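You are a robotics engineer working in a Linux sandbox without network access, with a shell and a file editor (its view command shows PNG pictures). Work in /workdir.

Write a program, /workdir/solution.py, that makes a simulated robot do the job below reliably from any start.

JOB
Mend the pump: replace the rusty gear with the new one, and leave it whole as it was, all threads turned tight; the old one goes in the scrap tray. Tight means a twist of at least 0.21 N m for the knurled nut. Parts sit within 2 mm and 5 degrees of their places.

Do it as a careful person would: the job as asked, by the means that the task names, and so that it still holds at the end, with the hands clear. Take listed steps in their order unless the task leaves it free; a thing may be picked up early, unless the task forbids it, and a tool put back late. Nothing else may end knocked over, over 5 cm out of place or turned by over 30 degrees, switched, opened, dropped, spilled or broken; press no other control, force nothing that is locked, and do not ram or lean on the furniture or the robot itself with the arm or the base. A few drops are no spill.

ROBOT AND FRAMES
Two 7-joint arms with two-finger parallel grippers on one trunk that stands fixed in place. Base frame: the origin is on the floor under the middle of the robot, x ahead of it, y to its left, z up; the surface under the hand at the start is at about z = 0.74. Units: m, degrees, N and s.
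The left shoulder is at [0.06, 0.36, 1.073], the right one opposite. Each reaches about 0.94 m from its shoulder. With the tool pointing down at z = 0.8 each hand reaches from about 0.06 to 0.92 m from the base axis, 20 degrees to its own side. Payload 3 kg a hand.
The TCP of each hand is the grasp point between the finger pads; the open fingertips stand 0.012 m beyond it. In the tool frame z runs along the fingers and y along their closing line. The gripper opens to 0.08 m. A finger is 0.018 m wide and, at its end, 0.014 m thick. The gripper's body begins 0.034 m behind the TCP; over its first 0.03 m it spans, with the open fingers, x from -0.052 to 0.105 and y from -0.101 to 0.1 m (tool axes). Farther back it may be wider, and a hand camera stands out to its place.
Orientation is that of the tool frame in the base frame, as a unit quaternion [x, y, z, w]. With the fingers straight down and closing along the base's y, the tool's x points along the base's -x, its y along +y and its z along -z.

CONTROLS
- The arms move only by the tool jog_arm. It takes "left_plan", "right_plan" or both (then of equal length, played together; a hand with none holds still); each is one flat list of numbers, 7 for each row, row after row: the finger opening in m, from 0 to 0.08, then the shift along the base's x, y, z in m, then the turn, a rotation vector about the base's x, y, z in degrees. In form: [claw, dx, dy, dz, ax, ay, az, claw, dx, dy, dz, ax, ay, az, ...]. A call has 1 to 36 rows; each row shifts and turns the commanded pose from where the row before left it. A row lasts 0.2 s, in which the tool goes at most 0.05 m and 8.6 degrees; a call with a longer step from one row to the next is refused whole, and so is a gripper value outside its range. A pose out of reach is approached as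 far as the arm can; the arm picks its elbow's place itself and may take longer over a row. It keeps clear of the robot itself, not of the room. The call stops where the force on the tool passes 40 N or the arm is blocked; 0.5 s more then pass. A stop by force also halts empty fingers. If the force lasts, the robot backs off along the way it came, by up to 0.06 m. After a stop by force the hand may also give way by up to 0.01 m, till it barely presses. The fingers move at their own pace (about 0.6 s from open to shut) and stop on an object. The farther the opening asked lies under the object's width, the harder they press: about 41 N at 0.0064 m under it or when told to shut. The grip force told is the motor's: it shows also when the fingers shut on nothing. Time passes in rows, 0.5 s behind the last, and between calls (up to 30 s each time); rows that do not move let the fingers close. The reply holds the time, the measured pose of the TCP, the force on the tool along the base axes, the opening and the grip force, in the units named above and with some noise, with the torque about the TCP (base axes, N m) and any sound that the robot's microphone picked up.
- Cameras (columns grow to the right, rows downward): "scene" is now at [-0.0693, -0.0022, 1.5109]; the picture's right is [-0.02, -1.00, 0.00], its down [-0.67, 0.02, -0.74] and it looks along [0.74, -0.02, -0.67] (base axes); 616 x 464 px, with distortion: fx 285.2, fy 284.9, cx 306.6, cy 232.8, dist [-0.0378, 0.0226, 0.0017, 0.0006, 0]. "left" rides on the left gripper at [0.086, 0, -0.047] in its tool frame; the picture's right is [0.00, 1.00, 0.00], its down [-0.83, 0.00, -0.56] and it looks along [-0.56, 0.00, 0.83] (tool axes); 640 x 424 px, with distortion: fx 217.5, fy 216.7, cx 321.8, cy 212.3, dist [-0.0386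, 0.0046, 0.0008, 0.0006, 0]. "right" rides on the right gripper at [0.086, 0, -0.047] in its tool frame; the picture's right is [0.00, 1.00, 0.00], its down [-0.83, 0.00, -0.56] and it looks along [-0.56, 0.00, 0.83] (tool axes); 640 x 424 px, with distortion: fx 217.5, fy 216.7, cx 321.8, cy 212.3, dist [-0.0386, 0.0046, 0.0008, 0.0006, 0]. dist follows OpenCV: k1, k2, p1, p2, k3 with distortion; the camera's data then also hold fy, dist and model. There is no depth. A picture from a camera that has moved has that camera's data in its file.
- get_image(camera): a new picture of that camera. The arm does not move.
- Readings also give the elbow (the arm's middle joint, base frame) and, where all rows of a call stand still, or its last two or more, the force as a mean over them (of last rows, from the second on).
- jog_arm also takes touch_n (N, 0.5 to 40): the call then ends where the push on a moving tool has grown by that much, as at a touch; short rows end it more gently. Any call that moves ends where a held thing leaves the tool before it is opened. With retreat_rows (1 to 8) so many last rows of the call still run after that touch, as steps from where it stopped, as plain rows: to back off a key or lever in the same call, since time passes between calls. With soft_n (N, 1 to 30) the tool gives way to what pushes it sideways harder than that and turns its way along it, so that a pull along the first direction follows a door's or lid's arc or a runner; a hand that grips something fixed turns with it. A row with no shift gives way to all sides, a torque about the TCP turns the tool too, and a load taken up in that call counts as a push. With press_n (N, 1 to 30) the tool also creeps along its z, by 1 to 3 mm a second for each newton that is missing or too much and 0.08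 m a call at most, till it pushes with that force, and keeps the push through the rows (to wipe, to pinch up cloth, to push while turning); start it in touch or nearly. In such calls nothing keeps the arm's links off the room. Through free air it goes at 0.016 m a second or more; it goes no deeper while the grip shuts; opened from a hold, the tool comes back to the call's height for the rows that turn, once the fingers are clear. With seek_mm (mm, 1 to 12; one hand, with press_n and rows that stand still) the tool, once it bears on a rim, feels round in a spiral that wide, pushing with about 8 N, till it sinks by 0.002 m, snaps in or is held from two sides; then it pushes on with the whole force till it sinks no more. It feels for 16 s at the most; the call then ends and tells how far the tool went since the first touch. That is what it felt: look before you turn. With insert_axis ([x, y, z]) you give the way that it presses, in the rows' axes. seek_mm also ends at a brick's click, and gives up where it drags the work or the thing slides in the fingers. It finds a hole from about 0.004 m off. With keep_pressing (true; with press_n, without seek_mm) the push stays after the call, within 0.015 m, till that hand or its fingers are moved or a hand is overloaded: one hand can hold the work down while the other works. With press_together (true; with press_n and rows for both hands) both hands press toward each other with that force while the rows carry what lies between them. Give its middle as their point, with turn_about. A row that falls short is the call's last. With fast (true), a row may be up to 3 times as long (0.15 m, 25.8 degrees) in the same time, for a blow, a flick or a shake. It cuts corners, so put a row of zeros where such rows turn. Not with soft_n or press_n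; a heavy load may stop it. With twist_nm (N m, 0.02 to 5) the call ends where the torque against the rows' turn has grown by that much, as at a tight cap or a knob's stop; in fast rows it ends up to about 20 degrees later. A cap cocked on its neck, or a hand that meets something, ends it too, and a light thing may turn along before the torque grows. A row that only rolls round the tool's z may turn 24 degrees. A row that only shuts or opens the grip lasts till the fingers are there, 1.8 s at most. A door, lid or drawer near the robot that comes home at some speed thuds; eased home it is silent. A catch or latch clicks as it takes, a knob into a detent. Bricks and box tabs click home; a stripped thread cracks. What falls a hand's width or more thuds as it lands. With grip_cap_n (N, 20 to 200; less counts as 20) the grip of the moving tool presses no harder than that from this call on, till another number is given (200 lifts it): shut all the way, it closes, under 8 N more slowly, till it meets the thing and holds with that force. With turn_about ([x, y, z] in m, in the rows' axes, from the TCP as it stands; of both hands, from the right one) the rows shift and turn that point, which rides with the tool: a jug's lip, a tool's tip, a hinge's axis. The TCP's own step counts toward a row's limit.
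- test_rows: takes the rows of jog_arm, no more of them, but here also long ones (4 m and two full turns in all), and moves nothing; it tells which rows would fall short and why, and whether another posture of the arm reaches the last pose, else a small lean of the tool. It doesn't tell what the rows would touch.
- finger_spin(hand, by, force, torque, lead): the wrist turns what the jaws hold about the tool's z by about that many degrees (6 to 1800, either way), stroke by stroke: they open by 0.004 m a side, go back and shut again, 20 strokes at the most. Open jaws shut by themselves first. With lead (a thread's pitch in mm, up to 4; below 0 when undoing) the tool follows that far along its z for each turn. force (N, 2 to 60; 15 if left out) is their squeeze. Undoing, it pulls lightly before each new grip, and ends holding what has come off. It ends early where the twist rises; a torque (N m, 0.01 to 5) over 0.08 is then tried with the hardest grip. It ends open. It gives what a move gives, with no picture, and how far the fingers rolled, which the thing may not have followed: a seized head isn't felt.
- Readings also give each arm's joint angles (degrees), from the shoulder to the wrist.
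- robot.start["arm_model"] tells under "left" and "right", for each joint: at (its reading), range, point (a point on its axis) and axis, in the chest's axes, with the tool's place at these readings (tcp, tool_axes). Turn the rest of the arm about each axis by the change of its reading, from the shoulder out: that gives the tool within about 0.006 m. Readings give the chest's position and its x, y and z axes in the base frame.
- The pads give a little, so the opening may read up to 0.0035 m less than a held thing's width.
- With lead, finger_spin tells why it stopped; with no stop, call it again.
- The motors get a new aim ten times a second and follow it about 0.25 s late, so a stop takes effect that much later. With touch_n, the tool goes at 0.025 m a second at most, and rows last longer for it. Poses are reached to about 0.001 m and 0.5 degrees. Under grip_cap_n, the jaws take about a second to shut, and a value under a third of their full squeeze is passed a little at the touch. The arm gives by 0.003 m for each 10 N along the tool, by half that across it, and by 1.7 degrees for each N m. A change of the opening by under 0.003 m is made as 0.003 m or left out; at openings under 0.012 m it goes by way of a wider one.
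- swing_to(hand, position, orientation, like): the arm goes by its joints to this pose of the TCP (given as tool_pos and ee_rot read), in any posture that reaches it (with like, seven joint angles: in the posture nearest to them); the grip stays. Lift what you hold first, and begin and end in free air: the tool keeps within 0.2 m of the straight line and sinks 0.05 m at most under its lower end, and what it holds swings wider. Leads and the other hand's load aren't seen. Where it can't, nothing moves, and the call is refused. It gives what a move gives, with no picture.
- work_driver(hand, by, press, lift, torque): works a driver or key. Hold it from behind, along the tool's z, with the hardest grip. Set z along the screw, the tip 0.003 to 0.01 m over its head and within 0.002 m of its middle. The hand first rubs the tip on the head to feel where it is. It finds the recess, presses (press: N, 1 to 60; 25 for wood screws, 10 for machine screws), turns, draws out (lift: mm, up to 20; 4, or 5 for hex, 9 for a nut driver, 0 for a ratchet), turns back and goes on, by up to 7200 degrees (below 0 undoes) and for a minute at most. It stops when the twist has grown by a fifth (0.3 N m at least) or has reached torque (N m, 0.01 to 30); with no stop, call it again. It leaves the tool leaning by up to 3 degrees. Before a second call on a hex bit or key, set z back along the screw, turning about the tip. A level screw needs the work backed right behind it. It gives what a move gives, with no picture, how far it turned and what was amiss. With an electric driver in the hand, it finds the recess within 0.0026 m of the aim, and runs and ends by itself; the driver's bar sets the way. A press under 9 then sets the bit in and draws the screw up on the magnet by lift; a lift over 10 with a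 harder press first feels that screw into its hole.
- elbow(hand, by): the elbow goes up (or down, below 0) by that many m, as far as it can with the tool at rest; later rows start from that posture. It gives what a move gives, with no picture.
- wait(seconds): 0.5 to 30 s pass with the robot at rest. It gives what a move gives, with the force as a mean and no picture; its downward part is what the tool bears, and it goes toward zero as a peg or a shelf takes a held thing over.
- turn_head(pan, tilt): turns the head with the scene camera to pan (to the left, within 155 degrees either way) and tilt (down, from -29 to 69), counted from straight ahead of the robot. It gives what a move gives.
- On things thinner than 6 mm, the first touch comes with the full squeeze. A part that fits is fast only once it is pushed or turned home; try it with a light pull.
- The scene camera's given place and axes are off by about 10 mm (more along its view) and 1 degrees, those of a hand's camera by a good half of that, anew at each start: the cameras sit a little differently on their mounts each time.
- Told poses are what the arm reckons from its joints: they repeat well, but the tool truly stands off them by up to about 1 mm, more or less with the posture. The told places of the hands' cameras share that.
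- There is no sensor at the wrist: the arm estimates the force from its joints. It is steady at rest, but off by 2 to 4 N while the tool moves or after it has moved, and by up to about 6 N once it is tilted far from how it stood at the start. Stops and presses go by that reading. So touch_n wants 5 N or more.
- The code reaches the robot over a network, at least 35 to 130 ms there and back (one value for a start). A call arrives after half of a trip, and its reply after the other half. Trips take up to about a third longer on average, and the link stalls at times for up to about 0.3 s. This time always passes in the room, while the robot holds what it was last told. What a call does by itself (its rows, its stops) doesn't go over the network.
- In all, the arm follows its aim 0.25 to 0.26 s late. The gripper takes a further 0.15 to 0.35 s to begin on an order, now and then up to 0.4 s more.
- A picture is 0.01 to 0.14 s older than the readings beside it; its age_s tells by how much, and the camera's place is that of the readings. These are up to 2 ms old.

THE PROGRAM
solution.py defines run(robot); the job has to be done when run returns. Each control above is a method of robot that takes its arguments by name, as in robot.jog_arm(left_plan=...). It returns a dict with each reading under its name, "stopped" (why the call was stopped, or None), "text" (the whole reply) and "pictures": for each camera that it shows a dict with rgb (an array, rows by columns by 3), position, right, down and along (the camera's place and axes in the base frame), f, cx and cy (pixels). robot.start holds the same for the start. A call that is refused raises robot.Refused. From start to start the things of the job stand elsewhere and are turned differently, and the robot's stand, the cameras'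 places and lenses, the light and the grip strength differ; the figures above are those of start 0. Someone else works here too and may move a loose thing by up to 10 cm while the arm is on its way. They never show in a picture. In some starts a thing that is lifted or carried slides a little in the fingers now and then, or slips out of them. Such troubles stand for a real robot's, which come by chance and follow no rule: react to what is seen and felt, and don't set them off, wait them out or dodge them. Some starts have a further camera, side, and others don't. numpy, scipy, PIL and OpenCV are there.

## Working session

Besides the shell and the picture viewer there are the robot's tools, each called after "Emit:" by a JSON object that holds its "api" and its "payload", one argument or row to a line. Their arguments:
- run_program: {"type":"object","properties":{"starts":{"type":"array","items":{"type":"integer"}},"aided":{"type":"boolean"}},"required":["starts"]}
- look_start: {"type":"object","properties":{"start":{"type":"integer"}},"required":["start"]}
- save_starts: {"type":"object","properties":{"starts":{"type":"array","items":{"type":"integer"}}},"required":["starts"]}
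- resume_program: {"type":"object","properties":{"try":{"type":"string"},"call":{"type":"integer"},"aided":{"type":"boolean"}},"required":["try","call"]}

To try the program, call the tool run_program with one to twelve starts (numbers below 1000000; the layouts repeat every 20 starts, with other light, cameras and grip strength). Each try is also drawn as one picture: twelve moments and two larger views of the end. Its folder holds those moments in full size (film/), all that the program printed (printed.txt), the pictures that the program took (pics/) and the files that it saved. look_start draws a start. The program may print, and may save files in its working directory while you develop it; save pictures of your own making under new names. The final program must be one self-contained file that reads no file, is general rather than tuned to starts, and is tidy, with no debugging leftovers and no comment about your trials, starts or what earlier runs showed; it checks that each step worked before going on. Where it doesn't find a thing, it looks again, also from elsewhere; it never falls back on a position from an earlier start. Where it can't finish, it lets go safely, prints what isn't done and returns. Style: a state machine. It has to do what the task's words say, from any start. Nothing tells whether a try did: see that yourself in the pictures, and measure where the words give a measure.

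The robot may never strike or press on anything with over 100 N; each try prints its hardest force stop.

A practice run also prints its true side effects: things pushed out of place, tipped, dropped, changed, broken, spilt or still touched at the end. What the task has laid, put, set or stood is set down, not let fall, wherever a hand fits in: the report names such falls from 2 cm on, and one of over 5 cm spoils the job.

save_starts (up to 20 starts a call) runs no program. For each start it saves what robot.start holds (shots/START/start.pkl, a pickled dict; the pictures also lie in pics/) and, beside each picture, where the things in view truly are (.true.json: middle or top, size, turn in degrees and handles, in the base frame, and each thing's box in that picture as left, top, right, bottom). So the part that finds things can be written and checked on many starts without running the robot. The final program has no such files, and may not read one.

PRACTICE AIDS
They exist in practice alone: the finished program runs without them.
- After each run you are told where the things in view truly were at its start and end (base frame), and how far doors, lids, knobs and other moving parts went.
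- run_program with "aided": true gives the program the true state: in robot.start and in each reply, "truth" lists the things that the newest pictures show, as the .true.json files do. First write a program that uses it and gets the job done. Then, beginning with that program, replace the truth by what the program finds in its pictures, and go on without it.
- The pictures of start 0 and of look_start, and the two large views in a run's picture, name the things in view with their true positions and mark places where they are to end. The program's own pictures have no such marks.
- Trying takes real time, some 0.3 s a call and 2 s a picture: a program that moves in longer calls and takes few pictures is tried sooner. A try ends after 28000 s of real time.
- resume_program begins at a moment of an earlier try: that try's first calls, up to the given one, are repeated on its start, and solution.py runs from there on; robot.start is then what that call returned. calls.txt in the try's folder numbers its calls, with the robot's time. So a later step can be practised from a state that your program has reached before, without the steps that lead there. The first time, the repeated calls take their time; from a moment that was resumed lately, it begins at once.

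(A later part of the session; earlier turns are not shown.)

```bash
cd /workdir && ls && wc -l src/*.py dbg.py && cat src/0_head.py src/a_geom.py src/b_models.py
```

```text
build.sh
dbg.py
dev.py
dims.py
dims1.pkl
dims2.pkl
ed.py
lay.py
lg.sh
lib0.py
mont.py
mount2.pkl
mv.py
pics
runs
shots
show_truth.py
solution.py
src
src_v1
start0
t1.py
t_anchor.py
t_fit1.py
t_fit2.py
t_fit3.py
t_g.py
t_hue.py
t_id.py
t_map.py
t_pump.py
t_v.py
t_x.py
v
   11 src/0_head.py
  229 src/a_geom.py
  113 src/b_models.py
  275 src/c_fit.py
   61 src/d_table.py
  207 src/e_things.py
  179 src/f_hand.py
  261 src/g_bench.py
  182 src/h_worker.py
  427 src/i_job.py
   97 dbg.py
 2042 total
import math
from enum import Enum, auto
from functools import cached_property

import cv2
import numpy as np
from numpy.linalg import norm
from scipy import ndimage
from scipy.optimize import minimize
from scipy.spatial import ConvexHull, cKDTree
from scipy.spatial.transform import Rotation
# ----------------------------------------------------------------------------
# Poses (4 x 4 matrices; lengths in m, angles in degrees)
# ----------------------------------------------------------------------------

MM = 0.001
UP = np.array([0.0, 0.0, 1.0])


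def shift(x=0.0, y=0.0, z=0.0):
    T = np.eye(4)
    T[:3, 3] = x, y, z
    return T


def turn(x=0.0, y=0.0, z=0.0):
    """The pose that turns by the rotation vector (x, y, z)."""
    T = np.eye(4)
    T[:3, :3] = cv2.Rodrigues(np.radians([x, y, z]))[0]
    return T


def inverse(T):
    I = np.eye(4)
    I[:3, :3] = T[:3, :3].T
    I[:3, 3] = -I[:3, :3] @ T[:3, 3]
    return I


def carry(T, points):
    return points @ T[:3, :3].T + T[:3, 3]


def placed(T, position):
    """T's orientation at another position."""
    return shift(*(np.asarray(position) - T[:3, 3])) @ T


def nudged(T, x):
    """T shifted by x[:3] and turned about its own origin by x[3:6], in the outer axes."""
    return placed(turn(*x[3:6]) @ T, T[:3, 3] + x[:3])


def rotation_vector(T):
    return Rotation.from_matrix(T[:3, :3]).as_rotvec(degrees=True)


def angle_between(a, b):
    cosine = np.dot(a, b) / max(norm(a) * norm(b), 1e-12)
    return math.degrees(math.acos(min(max(cosine, -1), 1)))


def bearing(v):
    return math.degrees(math.atan2(v[1], v[0]))


def wrapped(angle, period=360.0):
    return (angle + period / 2) % period - period / 2


def tilt_of(T):
    return angle_between(T[:3, 2], UP)


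def distance(A, B):
    return norm(A[:3, 3] - B[:3, 3])


def twist_between(A, B):
    return norm(rotation_vector(inverse(A) @ B))


def at_height(point, z):
    return np.array([point[0], point[1], z])


def level_with(T, z):
    return shift(z=z - T[2, 3]) @ T


def raised_to(T, z):
    return level_with(T, max(z, T[2, 3]))


def stance(position, yaw, lean=(0, 0)):
    """A tool pose: pointing down, turned by yaw, then leaning by a level rotation vector."""
    return shift(*position) @ turn(*lean) @ turn(z=yaw) @ np.diag([-1.0, 1, -1, 1])


def lean_of(tool):
    axis = np.array([tool[1, 2], -tool[0, 2]])
    return axis / max(norm(axis), 1e-9) * angle_between(tool[:3, 2], -UP)


# ----------------------------------------------------------------------------
# Shapes: convex prisms, with the edges that show in a picture
# ----------------------------------------------------------------------------

def circle(radius, x=0.0, y=0.0, corners=28):
    a = np.linspace(0, 2 * np.pi, corners, endpoint=False)
    return np.c_[x + radius * np.cos(a), y + radius * np.sin(a)]


def oblong(length, width, radius=0.0, x=0.0, y=0.0):
    """A rectangle with rounded corners."""
    outline = []
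    for k, (sx, sy) in enumerate(((1, 1), (-1, 1), (-1, -1), (1, -1))):
        for a in np.radians(90 * k + np.linspace(0, 90, 6 if radius else 1)):
            outline.append((x + sx * (length / 2 - radius) + radius * math.cos(a),
                            y + sy * (width / 2 - radius) + radius * math.sin(a)))
    return np.array(outline)


def along_outline(outline, spacing):
    """Evenly spaced points on a closed outline, and its direction at each."""
    steps = np.roll(outline, -1, axis=0) - outline
    ends = np.r_[0, np.cumsum(norm(steps, axis=1))]
    count = max(4, round(ends[-1] / spacing))
    s = (np.arange(count) + 0.5) * ends[-1] / count
    k = np.searchsorted(ends, s) - 1
    direction = steps[k] / norm(steps[k], axis=1)[:, None]
    return outline[k] + direction * (s - ends[k])[:, None], direction


class Shape:
    """A rigid shape. It is described in mm and kept in m.

    Each edge point has two normals; it shows where the eye is on the same side of both.
    """

    def __init__(self, spacing):
        self.spacing = spacing
        self.normals, self.offsets, self.first_face = np.zeros((0, 3)), np.zeros(0), []
        self.points, self.tangents = np.zeros((0, 3)), np.zeros((0, 3))
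        self.facing = np.zeros((0, 2, 3))
        self.skin = np.zeros((0, 3))
        self.radius, self.middle = 0.0, np.zeros(3)

    def _edge(self, points, tangents, facing, frame):
        axes = frame[:3, :3].T
        self.points = np.r_[self.points, carry(frame, points * MM)]
        self.tangents = np.r_[self.tangents, tangents @ axes * self.spacing * MM]
        self.facing = np.r_[self.facing, np.broadcast_to(facing, (len(points), 2, 3)) @ axes]
        return self

    def _faces(self, normals, offsets, first_face):
        self.first_face += [len(self.offsets) + k for k in first_face]
        self.normals, self.offsets = np.r_[self.normals, normals], np.r_[self.offsets, offsets]

    def _cover(self, points):
        self.skin = np.r_[self.skin, points]
        self.radius = norm(self.skin, axis=1).max()
        self.middle = (self.skin.min(0) + self.skin.max(0)) / 2
        return self

    def join(self, other, x, z):
        """Adds another shape, shifted along x and z."""
        by = np.array([x, 0, z]) * MM
        self._faces(other.normals, other.offsets + other.normals @ by, other.first_face)
        self._edge((other.points + by) / MM, other.tangents / (self.spacing * MM), other.facing, np.eye(4))
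        return self._cover(other.skin + by)

    def curve(self, outline, z, side=0, frame=np.eye(4), where=None):
        """A closed edge at height z. Side 1 keeps its near side alone, -1 its far side."""
        p, t = along_outline(outline, self.spacing)
        if where:
            p, t = p[where(p)], t[where(p)]
        t = np.c_[t, np.zeros(len(t))]
        facing = np.stack([side * np.cross(t, UP), np.tile(UP, (len(t), 1))], 1)
        return self._edge(np.c_[p, np.full(len(p), z)], t, facing, frame)

    def line(self, a, b, frame=np.eye(4), facing=0.0):
        a, b = np.array(a, float), np.array(b, float)
        count = max(1, round(norm(b - a) / self.spacing))
        points = a + np.outer((np.arange(count) + 0.5) / count, b - a)
        return self._edge(points, np.tile((b - a) / norm(b - a), (count, 1)), facing, frame)

    def prism(self, outline, low, high, edges="", frame=np.eye(4)):
        """A solid over a convex, anticlockwise outline, with the edges that are named."""
        steps = np.roll(outline, -1, axis=0) - outline
        out = np.c_[steps[:, 1], -steps[:, 0], 0 * steps[:, 0]] / norm(steps, axis=1)[:, None]
        normals = np.r_[out, [UP, -UP]] @ frame[:3, :3].T
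        offsets = np.r_[(out[:, :2] * outline).sum(1), high, -low] * MM + normals @ frame[:3, 3]
        self._faces(normals, offsets, [0])
        if "top" in edges:
            self.curve(outline, high, frame=frame)
        if "bottom" in edges:
            self.curve(outline, low, frame=frame)
        if "sides" in edges:
            for k, corner in enumerate(outline):
                self.line((*corner, low), (*corner, high), frame, (out[k - 1], -out[k]))
        gap = 3 * self.spacing
        rim, middle = along_outline(outline, gap)[0], outline.mean(0)
        rings = max(1, round(norm(rim - middle, axis=1).min() / gap))
        layers = [(rim, z) for z in np.linspace(low, high, 2 + int((high - low) / gap))]
        layers += [(middle + (rim - middle) * k / rings, z)
                   for k in range(1, rings) for z in (low, high)]
        skin = np.concatenate([np.c_[ring, np.full(len(ring), z)] for ring, z in layers])
        return self._cover(carry(frame, skin * MM))

    def distances(self, points, widened=0.0):
        """How far points (in the shape's frame) lie outside it at least; below 0 inside."""
        beyond = points @ self.normals.T - self.offsets - widened * norm(self.normals[:, :2], axis=1)
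        return np.maximum.reduceat(beyond, self.first_face, axis=1).min(1)

    @cached_property
    def corners(self):
        return self.skin[ConvexHull(self.skin).vertices]

    def hides(self, points, eye):
        """Which of the points (in the shape's frame) it hides from the eye."""
        hidden = np.zeros(len(points), bool)
        rays = points - eye
        near = norm(np.cross(rays, eye), axis=1) < self.radius * norm(rays, axis=1)
        if near.any():
            offsets = self.offsets - 0.4 * MM
            at_point = (points[near] @ self.normals.T - offsets).astype(np.float32)
            at_eye = (self.normals @ eye - offsets).astype(np.float32)
            crossing = at_point / (at_point - at_eye + 1e-12)
            enters = np.where(at_point > 0, np.where(at_eye > 0, 2, crossing), 0)
            leaves = np.where((at_point <= 0) & (at_eye > 0), crossing, 1)
            hidden[near] = (np.maximum.reduceat(enters, self.first_face, axis=1)
                            < np.minimum.reduceat(leaves, self.first_face, axis=1)).any(1)
        return hidden

    def edges_from(self, eye):
        """The indices of the edge points that show from the eye (in the shape's frame)."""
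        sides = (self.facing * (eye - self.points)[:, None]).sum(2)
        shown = np.flatnonzero(sides[:, 0] * sides[:, 1] >= 0)
        return shown[~self.hides(self.points[shown], eye)]
# ----------------------------------------------------------------------------
# The things of the job. Each has its origin at its foot and z up;
# the pump's x runs along it, toward the drive gear.
# ----------------------------------------------------------------------------

TEETH = 13
TOOTH = 360 / TEETH
STUD_X, GEAR_X = 58.0, 19.5
GEAR_Z, PLATE_Z, COVER_Z, NUT_Z = 19.0, 54.0, 62.0, 76.0
PITCH, THREAD = 1.25 * MM, 8 * MM
FLANGE = oblong(140, 58, 16)


def polar(corners):
    r, a = np.array(corners).T
    return np.c_[r * np.cos(np.radians(a)), r * np.sin(np.radians(a))]


def with_shaft(shape, top):
    shape.prism(circle(7, corners=20), 34.3, top - 1.2, "sides")
    return shape.curve(circle(7), top - 1.2, 1).curve(circle(5.8), top, -1)


def gear_shape(top):
    """A gear with a tooth on its x axis, a short stub below and a shaft up to `top`."""
    flank = [(15.8, 5.0), (18.0, 7.7), (20.3, 5.7), (22.45, 1.4)]
    tooth = [(r, -a) for r, a in flank] + flank[::-1]
    outline = polar([(r, a + k * TOOTH) for k in range(TEETH) for r, a in tooth])
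    shape = Shape(1.3).prism(circle(15.8, corners=TEETH), 14.7, 34.3)
    shape.curve(outline, 14.7).curve(outline, 34.3)
    shape.prism(circle(7, corners=20), 1, 14.7, "bottom sides")
    for k in range(TEETH):
        solid = polar([(15, -6), (18.3, -7.5), (22.45, 0), (18.3, 7.5), (15, 6)])
        shape.prism(solid, 14.7, 34.3, "sides", turn(z=k * TOOTH))
    return with_shaft(shape, top)


def casing_shape():
    shape = Shape(2.5).prism(oblong(200.6, 104.5, 6.5), 0, 8.5, "top bottom sides")
    shape.prism(FLANGE, 8.5, 52.4, "bottom sides").curve(FLANGE, 52.4, 1).curve(FLANGE, 53.9, -1)
    for x in (-1, 1):
        shape.prism(circle(3.9, x * STUD_X, corners=12), 54, 85.4, "sides")
        shape.curve(circle(3, x * STUD_X), 85.4)
        shape.curve(circle(23.1, x * GEAR_X, corners=60), 53.6, where=lambda p: p[:, 0] * x > 1)
        port = shift(z=31.4 * MM) @ turn(x=90 * x)
        shape.prism(circle(10.4, corners=16), 29, 41.9, "top", port)
        for y in (-1, 1):
            shape.prism(circle(6.4, x * 86, y * 39, corners=12), 8.5, 12.3, "top")
    return shape


def plate_shape():
    shape = Shape(2.5).prism(FLANGE, 0.5, 7.7, "top bottom sides")
    for x in (-1, 1):
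        shape.curve(circle(5.4, x * STUD_X), 7.8).curve(circle(8.1, x * GEAR_X), 7.8)
    return shape


def cover_shape():
    shape = Shape(2.5).prism(FLANGE, 0.9, 13, "top bottom sides").curve(circle(7.3, GEAR_X), 20)
    for x in (-1, 1):
        shape.prism(circle(13.8, x * GEAR_X), 13.3, 19.8, "top bottom sides")
        shape.curve(circle(4.2, x * STUD_X), 13.7).curve(circle(4.2, x * STUD_X), 0.2)
        shape.curve(circle(7.3, x * GEAR_X), 0.2)
    return shape


def nut_shape():
    shape = Shape(1.3).prism(circle(8), 0.3, 19, "bottom sides")
    shape.prism(circle(13.9), 19, 31.2, "bottom sides").curve(circle(4.3), 31.8)
    return shape.curve(circle(13.75), 31.3, 1).curve(circle(13.3), 32, -1).curve(circle(4.3), 0.2)


def tray_shape():
    rim = oblong(150, 120, 8)
    shape = Shape(3.0).prism(rim, 0, 4, "bottom").curve(rim, 30)
    for x, y, length, width in ((73, 0, 4, 110), (-73, 0, 4, 110), (0, 58, 140, 4), (0, -58, 140, 4)):
        shape.prism(oblong(length, width, x=x, y=y), 4, 30)
    return shape


CASING, PLATE, COVER, NUT, TRAY = casing_shape(), plate_shape(), cover_shape(), nut_shape(), tray_shape()
GEAR, DRIVE_GEAR, SHAFT = gear_shape(55), gear_shape(79), with_shaft(Shape(1.3), 79)
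PUMP = (Shape(2.5).join(CASING, 0, 0).join(SHAFT, GEAR_X, GEAR_Z).join(PLATE, 0, PLATE_Z)
        .join(COVER, 0, COVER_Z).join(NUT, -STUD_X, NUT_Z).join(NUT, STUD_X, NUT_Z))
BASE, BODY = Shape(2.5).prism(oblong(200, 104), 0, 8.5), Shape(2.5).prism(FLANGE, 8.5, 54)
BLOCK = Shape(3.0).prism(oblong(82, 64), 0, 24, "top bottom sides").curve(circle(8), 24)

# The hand, in the tool frame; a finger is given from its pad's face outward.
FINGER = Shape(6.0).prism(oblong(18, 14, y=7), -6, 12).prism(
    np.array([(7, -5), (7, -36), (27, -36), (27, -24), (14, -5)], float), -10.5, 10.5,
    frame=turn(y=90) @ turn(z=90))
PALM = (Shape(12.0).prism(oblong(60, 202), -105, -34).prism(oblong(144, 50, x=18), -100, -38)
        .prism(oblong(20, 50, x=98), -100, -48)
        .prism(circle(85, corners=8), -145, -105).prism(circle(55, corners=8), -260, -145))
PALM_FRONT = Shape(12.0).prism(oblong(44, 202), -105, -33)
WRIST = Shape(15.0).prism(circle(65, corners=8), -65, 65)


def pad_edges(side):
    """The outline of a finger's dark pad, by which the camera is set right."""
    shape = Shape(0.8)
    for a, b in (((8.87, 1.5, 9.84), (8.87, 8, 9.84)), ((8.87, 9.34, 8.5), (8.87, 9.43, -5)),
                 ((6, 8.37, -5.44), (-8, 8.37, -5.44)), ((-8.54, 2, -5.44), (-8.54, 8, -5.44))):
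        shape.line(np.multiply(a, (1, side, 1)), np.multiply(b, (1, side, 1)))
    return shape


PAD_EDGES = {side: pad_edges(side) for side in (1, -1)}


def fingers(tool, gap):
    return [(FINGER, tool @ turn(z=a) @ shift(y=gap / 2)) for a in (0, 180)]
```

```bash
cd /workdir && cat src/c_fit.py src/d_table.py
```

```text
# ----------------------------------------------------------------------------
# Pictures, and fitting shapes to their edges
# ----------------------------------------------------------------------------

def camera_pose(picture):
    T = shift(*picture["position"])
    axes = np.c_[picture["right"], picture["down"], picture["along"]]
    T[:3, :3] = Rotation.from_matrix(axes).as_matrix()
    return T


class Mount:
    """A hand's camera: its pose in the tool frame, and the table's hue in it."""

    def __init__(self, told):
        self.told, self.pose = told, told
        self.grey = np.zeros(2)


class View:
    """A picture of a hand camera, with the hand's pose and opening."""

    def __init__(self, picture, mount, position, gap):
        self.mount, self.gap = mount, gap
        self.tool = placed(camera_pose(picture) @ inverse(mount.told), position)
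        self.focal = np.array([picture["f"], picture.get("fy", picture["f"])])
        self.centre = np.array([picture["cx"], picture["cy"]])
        self.dist = np.array(picture.get("dist", np.zeros(5)), float)
        self.rgb = np.asarray(picture["rgb"], np.float32)
        self.size = np.array(self.rgb.shape[1::-1])
        smooth = cv2.GaussianBlur(self.rgb, (0, 0), 0.7) / np.median(self.rgb)
        gx, gy = (cv2.Scharr(smooth, cv2.CV_32F, *d, scale=1 / 32) for d in ((1, 0), (0, 1)))
        self.tensor = np.dstack([(gx * gx - gy * gy).mean(2), (2 * gx * gy).mean(2)])
        self.clear_edge = 0.015 + 2.0 * math.sqrt(np.median(norm(self.tensor, axis=2)))

    @property
    def camera(self):
        return self.tool @ self.mount.pose

    @property
    def hand(self):
        return [(PALM_FRONT, self.tool), *fingers(self.tool, self.gap)]

    @cached_property
    def crests(self):
        """For edges of eight directions: how much more a pixel is on one than its neighbours."""
        maps = []
        for a in np.arange(8) * np.pi / 4:
            square = np.maximum(self.tensor @ np.float32([math.cos(a), math.sin(a)]), 0)
            edge = square / (square + self.clear_edge ** 2)
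            maps.append(cv2.GaussianBlur(edge, (0, 0), 0.6) - cv2.GaussianBlur(edge, (0, 0), 3.5))
        return np.pad(np.array(maps), ((0, 0), (1, 1), (1, 1)))

    @cached_property
    def raw_hue(self):
        """Redness and blueness, as logarithms."""
        r, g, b = np.log(cv2.GaussianBlur(self.rgb, (0, 0), 1.3) + 4).transpose(2, 0, 1)
        return np.dstack([r - g, b - g])

    def hue_within(self, hue, tolerance):
        return norm(self.raw_hue - self.mount.grey - hue, axis=2) < tolerance

    @cached_property
    def bare(self):
        """The pixels that show the bare table: wide, even stretches of its hue."""
        light = np.log(cv2.GaussianBlur(self.rgb.mean(2), (0, 0), 1.3) + 4)
        even = np.hypot(*np.gradient(light)) < 0.022
        even = ndimage.binary_opening(even & self.hue_within((0, 0), 0.04), iterations=2)
        labels = ndimage.label(even)[0]
        return even & (np.bincount(labels.ravel()) > 2500)[labels]

    def project(self, points):
        """The pixels of points that are given in the camera's frame."""
        p = np.clip(points[..., :2] / np.maximum(points[..., 2:], 1e-3), -2.5, 2.5)
        k1, k2, p1, p2, k3 = self.dist
        x, y = p[..., 0], p[..., 1]
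        r2 = x * x + y * y
        scale = 1 + r2 * (k1 + r2 * (k2 + r2 * k3))
        return np.stack([x * scale + 2 * p1 * x * y + p2 * (r2 + 2 * x * x),
                         y * scale + 2 * p2 * x * y + p1 * (r2 + 2 * y * y)],
                        -1) * self.focal + self.centre

    def pixels(self, points):
        return self.project(carry(inverse(self.camera), points))

    def on_level(self, pixel, z):
        """Where the ray through a pixel meets the level z."""
        K = np.diag([*self.focal, 1.0])
        K[:2, 2] = self.centre
        ray = self.camera[:3, :3] @ [*cv2.undistortPoints(np.array(pixel, float), K, self.dist).flat, 1]
        return self.camera[:3, 3] + ray * (z - self.camera[2, 3]) / min(ray[2], -1e-3)

    def inside(self, pixels, border=4):
        return ((pixels > border) & (pixels < self.size - 1 - border)).all(-1)

    def sees(self, points, blockers=()):
        """Which of the points lie in the picture, not behind a blocker."""
        seen = self.inside(self.pixels(points))
        for shape, T in blockers:
            back = inverse(T)
            seen[seen] = ~shape.hides(carry(back, points[seen]), carry(back, self.camera[:3, 3]))
        return seen

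    def silhouette(self, shape, pose):
        """A mask of the pixels within a shape's convex outline."""
        outline = cv2.convexHull((self.pixels(carry(pose, shape.corners)) * 8).astype(np.int32))
        return cv2.fillConvexPoly(np.zeros(self.size[::-1], np.uint8), outline, 1, shift=3)

    def contrast(self, pixels, normals):
        """The picture's slope at pixels[i, j] across an edge with the normal normals[i]."""
        a, b = cv2.remap(self.tensor, pixels.astype(np.float32), None, cv2.INTER_CUBIC).T
        nx, ny = normals.T
        across = (a * (nx * nx - ny * ny) + b * 2 * nx * ny).T
        return np.sqrt(np.maximum(across, 0)) / self.clear_edge


class Trace:
    """The edge points of a shape that should show in a view, as they lie in the picture."""

    def __init__(self, view, shape, pose, blockers=()):
        to_camera = inverse(view.camera) @ pose
        shown = shape.edges_from(inverse(to_camera)[:3, 3])
        shown = shown[view.sees(carry(pose, shape.points[shown]), blockers)]
        self.view, self.points = view, shape.points[shown]
        self.pixels = view.project(carry(to_camera, self.points))
        steps = view.project(carry(to_camera, self.points + 0.1 * shape.tangents[shown]))
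        steps = (steps - self.pixels) * 10
        length = norm(steps, axis=1) + 1e-9
        self.normals = np.c_[steps[:, 1], -steps[:, 0]] / length[:, None]
        self.weights = np.minimum(length, 3.0)

    def profile(self, offsets):
        if not len(self.points):
            return np.zeros((0, len(offsets)))
        return self.view.contrast(
            self.pixels[:, None] + offsets[:, None] * self.normals[:, None], self.normals)

    def snap(self, reach):
        """The nearest clear edge to each point within reach (pixels), and how sure it is."""
        offsets = np.arange(-reach - 1, reach + 1.01, 0.5)
        slope = self.profile(offsets)
        left, middle, right = slope[:, :-2], slope[:, 1:-1], slope[:, 2:]
        merit = ((middle >= left) & (middle > right)) * middle / (middle + 1.5)
        merit = merit * np.exp(-0.5 * (offsets[1:-1] / reach) ** 2)
        best = np.arange(len(slope)), merit.argmax(1)
        a, b, c = left[best], middle[best], right[best]
        offset = offsets[1:-1][best[1]] + 0.25 * (a - c) / np.minimum(a - 2 * b + c, -1e-6)
        sureness = (merit[best] > 0) * b * b / (b * b + 1)
        return self.pixels + np.clip(offset, -9, 9)[:, None] * self.normals, sureness

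    def slid(self, shifts):
        """How well the edges fall on the picture's after each of the shifts (pixels)."""
        every = 1 + len(self.points) // 250
        x, y = (self.pixels[::every, None] + shifts + 1.5).astype(np.int32).transpose(2, 0, 1)
        nx, ny = self.normals[::every].T
        direction = np.round(np.arctan2(ny, nx) * 8 / np.pi).astype(int)[:, None] % 8
        width, height = self.view.size
        found = self.view.crests[direction, y.clip(0, height + 1), x.clip(0, width + 1)]
        return every * self.weights[::every] @ found


def fit(scene, x, spread, reaches=(5, 3, 2, 1.5)):
    """Refines x so that the edges of scene(x) fall on the pictures' edges.

    scene(x) lists (view, shape, pose, blockers); spread is how far each of x may be off.
    """
    x, spread = np.array(x, float), np.array(spread, float)
    start = x.copy()
    for reach in reaches:
        traces = [Trace(*item) for item in scene(x)]
        snaps = [trace.snap(reach) for trace in traces]
        weights = np.concatenate([t.weights * s[1] for t, s in zip(traces, snaps)]) / 3

        def misses(at):
            return np.concatenate([
                ((view.project(carry(inverse(view.camera) @ pose, trace.points)) - snap[0])
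                 * trace.normals).sum(1)
                for (view, _, pose, _), trace, snap in zip(scene(at), traces, snaps)])

        miss = misses(x)
        slopes = np.array([(misses(x + 1e-3 * step) - miss) * 1e3 for step in np.diag(spread)]).T
        step = np.zeros(len(x))
        for _ in range(5):
            w = weights / (1 + ((miss + slopes @ step) / (0.35 * reach)) ** 2) ** 2
            step = -np.linalg.solve(slopes.T * w @ slopes + np.eye(len(x)),
                                    slopes.T * w @ miss + (x - start) / spread)
        x = x + step * spread
    scene(x)
    return x


def refined(views, shape, pose, spread, blockers=(), pivot=None):
    """The pose fitted to the views; spread is along and about the pivot's axes."""
    if pivot is None:
        pivot = shift(*carry(pose, shape.middle))
    local = inverse(pivot) @ pose

    def moved(x):
        return pivot @ nudged(np.eye(4), x) @ local

    return moved(fit(lambda x: [(view, shape, moved(x), [*view.hand, *blockers]) for view in views],
                     np.zeros(6), spread, (4, 3, 2, 1.5)))


def agreement(views, shape, pose, blockers=()):
    """How well the views bear a shape's edges out: about 0 by chance, 1 at best."""
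    traces = [Trace(view, shape, pose, [*view.hand, *blockers]) for view in views]
    length = sum(trace.weights.sum() for trace in traces)
    return sum(trace.slid(np.zeros((1, 2)))[0] for trace in traces) / (0.45 * length + 10)


def search(views, shape, poses, reach, axes=np.eye(3)[:2], blockers=()):
    """Slides each pose along two axes, by up to reach. Returns the poses, the likeliest first."""
    blockers = [[*view.hand, *blockers] for view in views]
    middle = carry(poses[0], shape.middle)
    slopes = [(view.pixels(middle + 1e-3 * axes) - view.pixels(middle)) * 1e3 for view in views]
    step = 1.3 / max(norm(slope, axis=1).max() for slope in slopes)
    grid = np.mgrid[-reach:reach:step, -reach:reach:step].reshape(2, -1).T
    grid = grid[norm(grid, axis=1) < reach]
    found = []
    for pose in poses:
        scores = sum(Trace(view, shape, pose, hiding).slid(grid @ slope)
                     for view, slope, hiding in zip(views, slopes, blockers))
        found.append((scores.max(), shift(*grid[scores.argmax()] @ axes) @ pose))
    return sorted(found, key=lambda item: -item[0])


def best_fits(views, shape, poses, reach, spread, blockers=(), count=6):
    """The likeliest poses near the given ones, each unlike the others, fitted to the views."""
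    leaders = []
    for _, pose in search(views, shape, poses, reach, blockers=blockers):
        if len(leaders) < count and all(twist_between(pose, other) > 28 for other in leaders):
            leaders.append(pose)
    return [refined(views, shape, pose, spread, blockers) for pose in leaders]


def covering(views, evidence, shape, pose):
    """Moves a shape from a pose to where its silhouettes cover most of the evidence."""
    def moved(x):
        return nudged(pose, x * [MM, MM, MM, 1, 1, 1])

    def loss(x):
        return -sum(cv2.sumElems(cv2.copyTo(weights, view.silhouette(shape, moved(x))))[0]
                    for view, weights in zip(views, evidence))

    x = np.zeros(6)
    for size in (20, 8):
        simplex = x + size * np.r_[np.zeros((1, 6)), np.eye(6)]
        x = minimize(loss, x, method="Nelder-Mead",
                     options=dict(initial_simplex=simplex, xatol=0.4, fatol=20, maxfev=400)).x
    return moved(x)


def pads_in(view):
    """The scene of a view's own finger pads."""
    return [(view, shape, view.tool @ shift(y=side * view.gap / 2), ())
            for side, shape in PAD_EDGES.items()]


def mount_by_pads(view):
    """Moves the view's camera mount to where the open fingers show."""
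    mount, pixels = view.mount, np.mgrid[-45:46, -45:46].reshape(2, -1).T
    found = []
    for farther in np.arange(0.84, 1.17, 0.02):
        mount.pose = placed(mount.told, farther * mount.told[:3, 3])
        scores = sum(Trace(*item).slid(pixels) for item in pads_in(view))
        depth = inverse(mount.pose)[2, 3]
        found.append((scores.max(), mount.pose @ shift(*-pixels[scores.argmax()] / view.focal * depth)))
    start = max(found, key=lambda item: item[0])[1]

    def scene(x):
        mount.pose = nudged(start, x)
        return pads_in(view)

    fit(scene, np.zeros(6), [0.005] * 3 + [0.4] * 3, (4, 3, 2, 1.5))
# ----------------------------------------------------------------------------
# The table top
# ----------------------------------------------------------------------------

CELL = 0.004


def cells_round(middle, reach):
    """A level grid of points."""
    x, y = np.mgrid[-reach:reach:CELL, -reach:reach:CELL]
    return np.dstack([x, y, 0 * x]) + middle


def sampled(view, image, cells, blockers):
    """An image's values at the cells, and whether each is in view with no blocker on its ray."""
    beyond = (1.5 * cells - 0.5 * view.camera[:3, 3]).reshape(-1, 3)
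    seen = view.sees(beyond, [*view.hand, *blockers]).reshape(cells.shape[:2])
    seen = ndimage.binary_erosion(seen, iterations=2)
    pixels = view.pixels(cells).astype(np.float32)
    return seen * cv2.remap(image.astype(np.float32), pixels, None, cv2.INTER_LINEAR), seen


def spots(views, masks, middle, reach, size, blockers):
    """Places on the level of `middle` where the masks show a patch of about this size."""
    cells = cells_round(middle, reach)
    marks, seen = np.sum([sampled(view, mask, cells, blockers)
                          for view, mask in zip(views, masks)], axis=0)
    likeness = (marks / np.maximum(seen, 1)) ** 2
    patch = (ndimage.gaussian_filter(likeness, 0.25 * size / CELL)
             - ndimage.gaussian_filter(likeness, 0.8 * size / CELL))
    peaks = (patch == ndimage.maximum_filter(patch, round(size / CELL))) & (patch > 0.17)
    return list(cells[peaks][np.argsort(-patch[peaks])])


class TableMap:
    """Where the table is bare, and where something that isn't known may stand."""

    def __init__(self, middle):
        self.cells = cells_round(middle, 0.7)
        self.z = middle[2]
        self.bare, self.behind_known = np.zeros((2, *self.cells.shape[:2]), bool)
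        self.room, self.bank = np.zeros(self.bare.shape), np.zeros((0, 3))

    def add(self, view, known):
        in_view = sampled(view, view.bare, self.cells, ())[1]
        bare, seen = sampled(view, view.bare, self.cells, known)
        sharp = norm(self.cells - view.camera[:3, 3], axis=2) < 0.7
        self.bare |= (bare > 0.5) & sharp
        self.behind_known |= in_view & ~seen
        free = ~ndimage.binary_opening(~self.bare, np.ones((5, 5)))
        self.room = ndimage.distance_transform_edt(free) * CELL
        # What is not known, beyond the table's near edge, counts as a steep bank.
        unknown = ~free & ~self.behind_known & np.maximum.accumulate(free, axis=0)
        unknown = ndimage.binary_opening(unknown, np.ones((5, 5)))
        height = np.minimum(2 * ndimage.distance_transform_edt(unknown) * CELL, 0.27)
        self.bank = (self.cells + height[..., None] * UP)[::3, ::3][unknown[::3, ::3]]

    def room_at(self, points):
        """How far the bare table reaches round each of the points."""
        index = np.round((points[..., :2] - self.cells[0, 0, :2]) / CELL).astype(int)
        return self.room[tuple(np.moveaxis(index.clip(0, len(self.room) - 1), -1, 0))]
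```

```bash
cd /workdir && cat src/e_things.py src/f_hand.py
```

```text
# ----------------------------------------------------------------------------
# Things: how they look, how they may lie, and how they can be gripped
# ----------------------------------------------------------------------------

# Hues are redness and blueness against the table's, with a tolerance.
STEEL, TEAL, BRASS = ((0, 0), 0.1), ((-0.6, -0.06), 0.36), ((0.3, -0.8), 0.4)
RUST, RED, WOOD = ((0.42, -0.2), 0.28), ((1.1, -0.1), 0.5), ((0.25, -0.47), 0.17)


class Thing:
    """A loose thing.

    `rests` are the tilts that it can lie at, `period` is its symmetry,
    and `lead_in` the height over its seat from which the pump guides it.
    """

    rests = (0,)
    berth = None    # where it is best parked

    def __init__(self, name, shape, size, look, period, seat=None):
        self.name, self.shape, self.size, self.look, self.period = name, shape, size * MM, look, period
        self.pose = self.seat = seat

    @property
    def middle(self):
        return carry(self.pose, self.shape.middle)

    @property
    def on_pump(self):
        """Whether it is in or over its seat."""
        return self.pose is not None and norm((self.pose - self.seat)[:2, 3]) < 8 * MM

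    @property
    def seated(self):
        return self.on_pump and self.matches(self.pose, self.seat)

    @property
    def entry(self):
        """The pose to which it goes down by itself."""
        return self.seat

    def matches(self, pose, wanted):
        miss = (pose - wanted)[:3, 3]
        return norm(miss[:2]) < 2 * MM and abs(miss[2]) < 1.3 * MM and self.askew(pose, wanted) < 3

    def askew(self, pose, wanted):
        return twist_between(pose, wanted)

    def alike(self, pose):
        """The poses that are as good as this one."""
        return [pose]

    def spun(self, pose):
        """The poses that it may have been turned to by a touch."""
        return [pose @ turn(z=a) for a in (0, -3, 3)]

    def may_enter(self, grip):
        """Whether it can be put in its seat from this pose in the tool frame."""
        return True

    def mask(self, view):
        return view.hue_within(*self.look) & ~view.bare

    def likeness(self, views, pose, blockers):
        """How well the views show it at this pose, by its edges and its hue."""
        skin, hits = carry(pose, self.shape.skin), []
        for view in views:
            x, y = view.pixels(skin[view.sees(skin, [*view.hand, *blockers])]).astype(int).T
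            hits.extend(view.hue_within(*self.look)[y, x])
        return agreement(views, self.shape, pose, blockers) * min(1, 2.5 * sum(hits) / (len(hits) + 1))

    def lying(self, point, yaw, tilt=0.0, spin=0.0):
        """Its pose at rest on a level, with its middle above a point of that level."""
        T = turn(z=yaw) @ turn(y=tilt) @ turn(z=spin)
        lowest = carry(T, self.shape.skin)[:, 2].min() if tilt else 0
        return placed(T, point - [*carry(T, self.shape.middle)[:2], lowest])

    def rest_poses(self, point):
        poses = []
        for tilt in self.rests:
            yaws = np.arange(0, 360, 12.0) if tilt % 180 else np.arange(0, self.period, 5.0)
            poses += [self.lying(point, yaw, tilt, self.period / 2) for yaw in yaws]
        return poses

    def tumbled(self, views, points, pump):
        """Sets of poses at any tilt near points of the levels that it may have fallen on."""
        return []

    def set_poses(self, point, tilt, grip):
        """The poses in which a hand with this grip may set it down at a point."""
        spin = 90 - bearing(grip[1, :3])
        return [self.lying(point, yaw, tilt, spin + flip)
                for flip in ((0, 180) if tilt else (0,)) for yaw in np.arange(0, 360, 30.0)]


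class Grasp:
    """A way to take a thing: the tool in the thing's frame, and the width that it closes on."""

    def __init__(self, tool, width, slack, drawback):
        self.tool, self.drawback = tool, drawback
        self.width, self.opening = width * MM, (width + slack) * MM


class Flange(Thing):
    """The cover or the wear plate, taken across its width."""

    lead_in = 16 * MM

    def __init__(self, name, shape, look, period, seat, grip_height, rests):
        super().__init__(name, shape, 80, look, period, seat)
        self.grip_height, self.rests = grip_height, rests

    def grasps(self):
        return [Grasp(stance((x * MM, 0, (self.grip_height + higher) * MM), yaw), 58, slack,
                      abs(x) + 30 * higher)
                for x in (0, -20, 20, -40, 40) for yaw in (0, 180) for higher, slack in ((0, 20), (2, 10))]

    def tumbled(self, views, points, pump):
        evidence = []
        for view in views:
            mask, body = self.mask(view), view.silhouette(BODY, pump) > 0
            on_body = np.where(mask, 0.15 if self.look is TEAL else 1, -0.4)
            evidence.append(np.where(body, on_body, 2 * mask - 1).astype(np.float32))
        ways = [turn(z=yaw) @ turn(x=tilt) for yaw in range(0, self.period, 180) for tilt in self.rests]
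        for point in points:
            for yaw in range(0, 180, 45):
                pose = covering(views, evidence, self.shape, self.lying(point, yaw))
                middle = shift(*self.shape.middle)
                yield [pose @ middle @ way @ turn(z=a) @ inverse(middle) for way in ways for a in (0, -2, 2)], 0.008


class Round(Thing):
    """A gear or a nut, taken across its axis with the closing line level."""

    def holds(self, slant):
        """Height, width and slack of its grips, for a tool at this angle to its axis."""
        raise NotImplementedError

    def askew(self, pose, wanted):
        return angle_between(pose[:3, 2], wanted[:3, 2])

    def tumbled(self, views, points, pump):
        tilts = [(yaw, tilt) for tilt in range(6, 180, 12)
                 for yaw in np.arange(0, 360, 12 / math.sin(math.radians(tilt)))]
        for point in points:
            yield [self.lying(point, yaw, tilt, spin) for yaw, tilt in tilts for spin in self.spins], 0.025

    def grasps(self):
        axis = self.pose[:3, 2]
        standing = norm(axis[:2]) < 0.15
        yaws = np.arange(0, 360, 15.0) if standing else bearing(axis) + np.array([0, 180])
        found = []
        for yaw in yaws:
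            for lean in np.arange(-50, 51, 10.0 if standing else 5.0):
                tool = inverse(self.pose) @ stance((0, 0, 0), yaw) @ turn(y=lean)
                slant = angle_between(tool[:3, 2], -UP)
                back = shift(z=-3.5 * MM * (slant > 30))
                found += [Grasp(placed(tool, height * MM * UP) @ back, width, slack, abs(lean) + slant)
                          for height, width, slack in self.holds(slant)]
        return found


class Gear(Round):
    rests, spins, lead_in = (0, 43, 90, 127, 180), (0, TOOTH / 2), 16 * MM

    def __init__(self, name, look, seat):
        super().__init__(name, GEAR, 45, look, TOOTH, seat)

    def holds(self, slant):
        a = math.radians(slant)
        by_shaft = [(36.8 + (12 - 3.5 * (slant > 30)) * math.cos(a) + 9 * math.sin(a), 14, 16)] * (slant <= 90)
        return by_shaft + ([(24.5, 44, 16)] if tilt_of(self.pose) > 20 else [])

    def alike(self, pose):
        return [pose @ turn(z=k * TOOTH) for k in range(TEETH)]

    def spun(self, pose):
        return [pose @ turn(z=a * TOOTH / 7) for a in range(-3, 4)]


class Nut(Round):
    rests, spins, lead_in = (0, 73, 90, 180), (0,), 0

    def __init__(self, name, seat):
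        super().__init__(name, NUT, 28, STEEL, 5.0, seat)
        self.tight, self.jammed = True, False

    @property
    def entry(self):
        return self.seat @ shift(z=THREAD)

    def upright_on_stud(self):
        """Its pose, set right on the stud's axis."""
        return self.seat @ shift(z=(self.pose - self.seat)[2, 3]) @ turn(
            z=bearing(self.pose[:3, 0]) - bearing(self.seat[:3, 0]))

    def holds(self, slant):
        return [(26.5, 28, 11)] + ([(5.5, 16, 20)] if slant > 110 else [])

    def alike(self, pose):
        return [pose @ turn(z=a) for a in np.arange(0, 360, 15.0)]

    def spun(self, pose):
        return [pose]

    def may_enter(self, grip):
        return norm(grip[:2, 3]) < 1.5 * MM and angle_between(grip[:3, 2], -UP) < 4
# ----------------------------------------------------------------------------
# A hand
# ----------------------------------------------------------------------------

OPEN = 0.08
SWING = 7.2     # degrees a row


class Trouble(Exception):
    """A step did not go as it should."""


def eased(length):
    """The shares of a way, row by row, that is `length` rows long at full pace."""
    count = 1
    while True:
        pace = np.minimum(np.minimum(np.arange(count) + 1, count - np.arange(count)), 3) / 3
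        if pace.sum() >= length:
            return np.cumsum(pace) / pace.sum()
        count += 1


class Hand:
    """An arm with its gripper and camera.

    `aim` is where the tool was last sent, `offset` how far it stands off the pose that it tells.
    """

    def __init__(self, robot, name):
        self.robot, self.name, self.readings = robot, name, robot.start
        model = robot.start["arm_model"][name]
        self.shoulder = robot.start["chest position"] + np.dot(model["point"][0], robot.start["chest axes"])
        rolls = -np.dot(model["axis"][6], model["tool_axes"][2]) * np.array(model["range"][6])
        self.mid_roll, self.roll_span = rolls.mean(), np.ptp(rolls) / 2 - 9
        self.mount = Mount(inverse(self.told) @ camera_pose(self.picture()))
        self.aim, self.offset, self.claw = self.told, np.zeros(3), OPEN
        self.load = self.grip = None

    def reading(self, key):
        return self.readings[f"{self.name}_{key}"]

    @property
    def gap(self):
        return self.reading("finger_gap")

    @property
    def told(self):
        T = shift(*self.reading("tool_pos"))
        T[:3, :3] = Rotation.from_quat(self.reading("ee_rot")).as_matrix()
        return T

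    @property
    def pose(self):
        return shift(*self.offset) @ self.told

    def correct(self, error, views):
        """Takes note that the tool truly stands, and stood in the views, so much farther on."""
        self.offset, self.aim = self.offset + error, shift(*error) @ self.aim
        for view in views:
            view.tool = shift(*error) @ view.tool

    def picture(self):
        return self.robot.get_image(camera=self.name)["pictures"][self.name]

    def look(self):
        return View(self.picture(), self.mount, self.pose[:3, 3], self.gap)

    # What the arm can do

    def mid_yaw(self, position):
        return bearing(position - self.shoulder) + self.mid_roll

    def yaws(self, position, step):
        """The yaws that the wrist can take at a position."""
        count = round(2 * self.roll_span / step) + 1
        return self.mid_yaw(position) + np.linspace(1 - self.roll_span, self.roll_span - 1, count)

    def yaw_of(self, tool):
        """The yaw of a tool pose, counted the way the wrist has to roll to it."""
        middle = self.mid_yaw(tool[:3, 3])
        return middle + wrapped(bearing(-(turn(*-lean_of(tool)) @ tool)[:3, 0]) - middle)

    def wrist(self, tool):
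        along = tool[:3, 2]
        back = tool[:3, 3] - 0.21 * along
        inward = self.shoulder - back
        inward -= along * (inward @ along)
        return back + 0.088 * inward / norm(inward)

    def reaches(self, tool):
        lean = norm(lean_of(tool))
        return (lean < 58 and 0.27 < norm(self.wrist(tool) - self.shoulder) < 0.705
                and abs(self.yaw_of(tool) - self.mid_yaw(tool[:3, 3])) < self.roll_span - lean / 2)

    def parts(self, tool, gap):
        """The hand's solids at a pose, each with the room that it needs at its sides."""
        return [(PALM, tool, 6 * MM), *[(*finger, 3 * MM) for finger in fingers(tool, gap)],
                (WRIST, shift(*self.wrist(tool)), 0)]

    def way(self, start, end, step=0.04, swing=SWING):
        """The poses, row by row, of a straight move."""
        a, b = (np.r_[T[:3, 3], self.yaw_of(T), lean_of(T)] for T in (start, end))
        length = max(norm((b - a)[:3]) / step, norm((b - a)[3:]) / swing)
        return [stance(c[:3], c[3], c[4:]) for c in a + np.outer(eased(length), b - a)]

    def path(self, poses, **pace):
        """The poses, row by row, from the aim through these, with a rest at each."""
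        return [pose for start, end in zip([self.aim, *poses], poses)
                for pose in (*self.way(start, end, **pace), end)]

    def rows(self, path):
        return [[self.claw, *(b - a)[:3, 3], *rotation_vector(b @ inverse(a))]
                for a, b in zip([self.aim, *path], path)]

    def plan(self, rows):
        return {f"{self.name}_plan": [float(number) for row in rows for number in row]}

    def can_pass(self, *poses):
        rows = self.rows(self.path(poses, step=1.0, swing=100.0))
        return "fall short" not in self.robot.test_rows(**self.plan(rows))["text"]

    # Moves

    def jog(self, rows, **stops):
        """Plays rows. Returns whether they ran to their end, and not to one of the stops."""
        for first in range(0, len(rows), 36):
            self.readings = self.robot.jog_arm(**self.plan(rows[first:first + 36]), **stops)
            why = self.readings["stopped"]
            if why:
                self.aim = self.pose
                if "asked" in why:
                    return False
                raise Trouble(f"the {self.name} hand {why}")
        return True

    def follow(self, path, **stops):
        rows, self.aim = self.rows(path), path[-1]
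        return self.jog(rows, **stops)

    def move(self, *poses, step=0.04, swing=SWING, **stops):
        """Leads the tool through the poses. Returns whether it got there without a stop."""
        return self.follow(self.path(poses, step=step, swing=swing), **stops)

    def go_along(self, path):
        """Follows a path through free air, and makes sure of being at its end."""
        end = path[-1]
        for _ in range(2):
            self.follow(path)
            if distance(self.pose, end) < 2.5 * MM and twist_between(self.pose, end) < 1.2:
                return
            self.aim = self.pose
            path = self.path([end], step=0.015)
        raise Trouble(f"the {self.name} hand does not get where it is sent")

    def go(self, *poses, **pace):
        self.go_along(self.path(poses, **pace))

    def settle(self):
        """Takes up the last bit by which the arm misses its aim."""
        for _ in range(4):
            miss = (self.pose - self.aim)[:3, 3]
            if norm(miss[:2]) < 0.4 * MM and abs(miss[2]) < 0.8 * MM:
                break
            self.jog([[self.claw, *-0.7 * miss, 0, 0, 0]])

    def set_fingers(self, *openings):
        """Takes the fingers through the openings; a jolt on the way is no reason to give up."""
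        self.claw, rows = openings[-1], [[opening] + [0] * 6 for opening in openings]
        try:
            self.jog(rows)
        except Trouble:
            self.jog(rows)

    def let_go(self, opening):
        """Takes the push off what is held, and opens."""
        self.load = None
        if distance(self.pose, self.aim) > 0.7 * MM:
            self.move(self.pose)
        self.set_fingers(opening)
```

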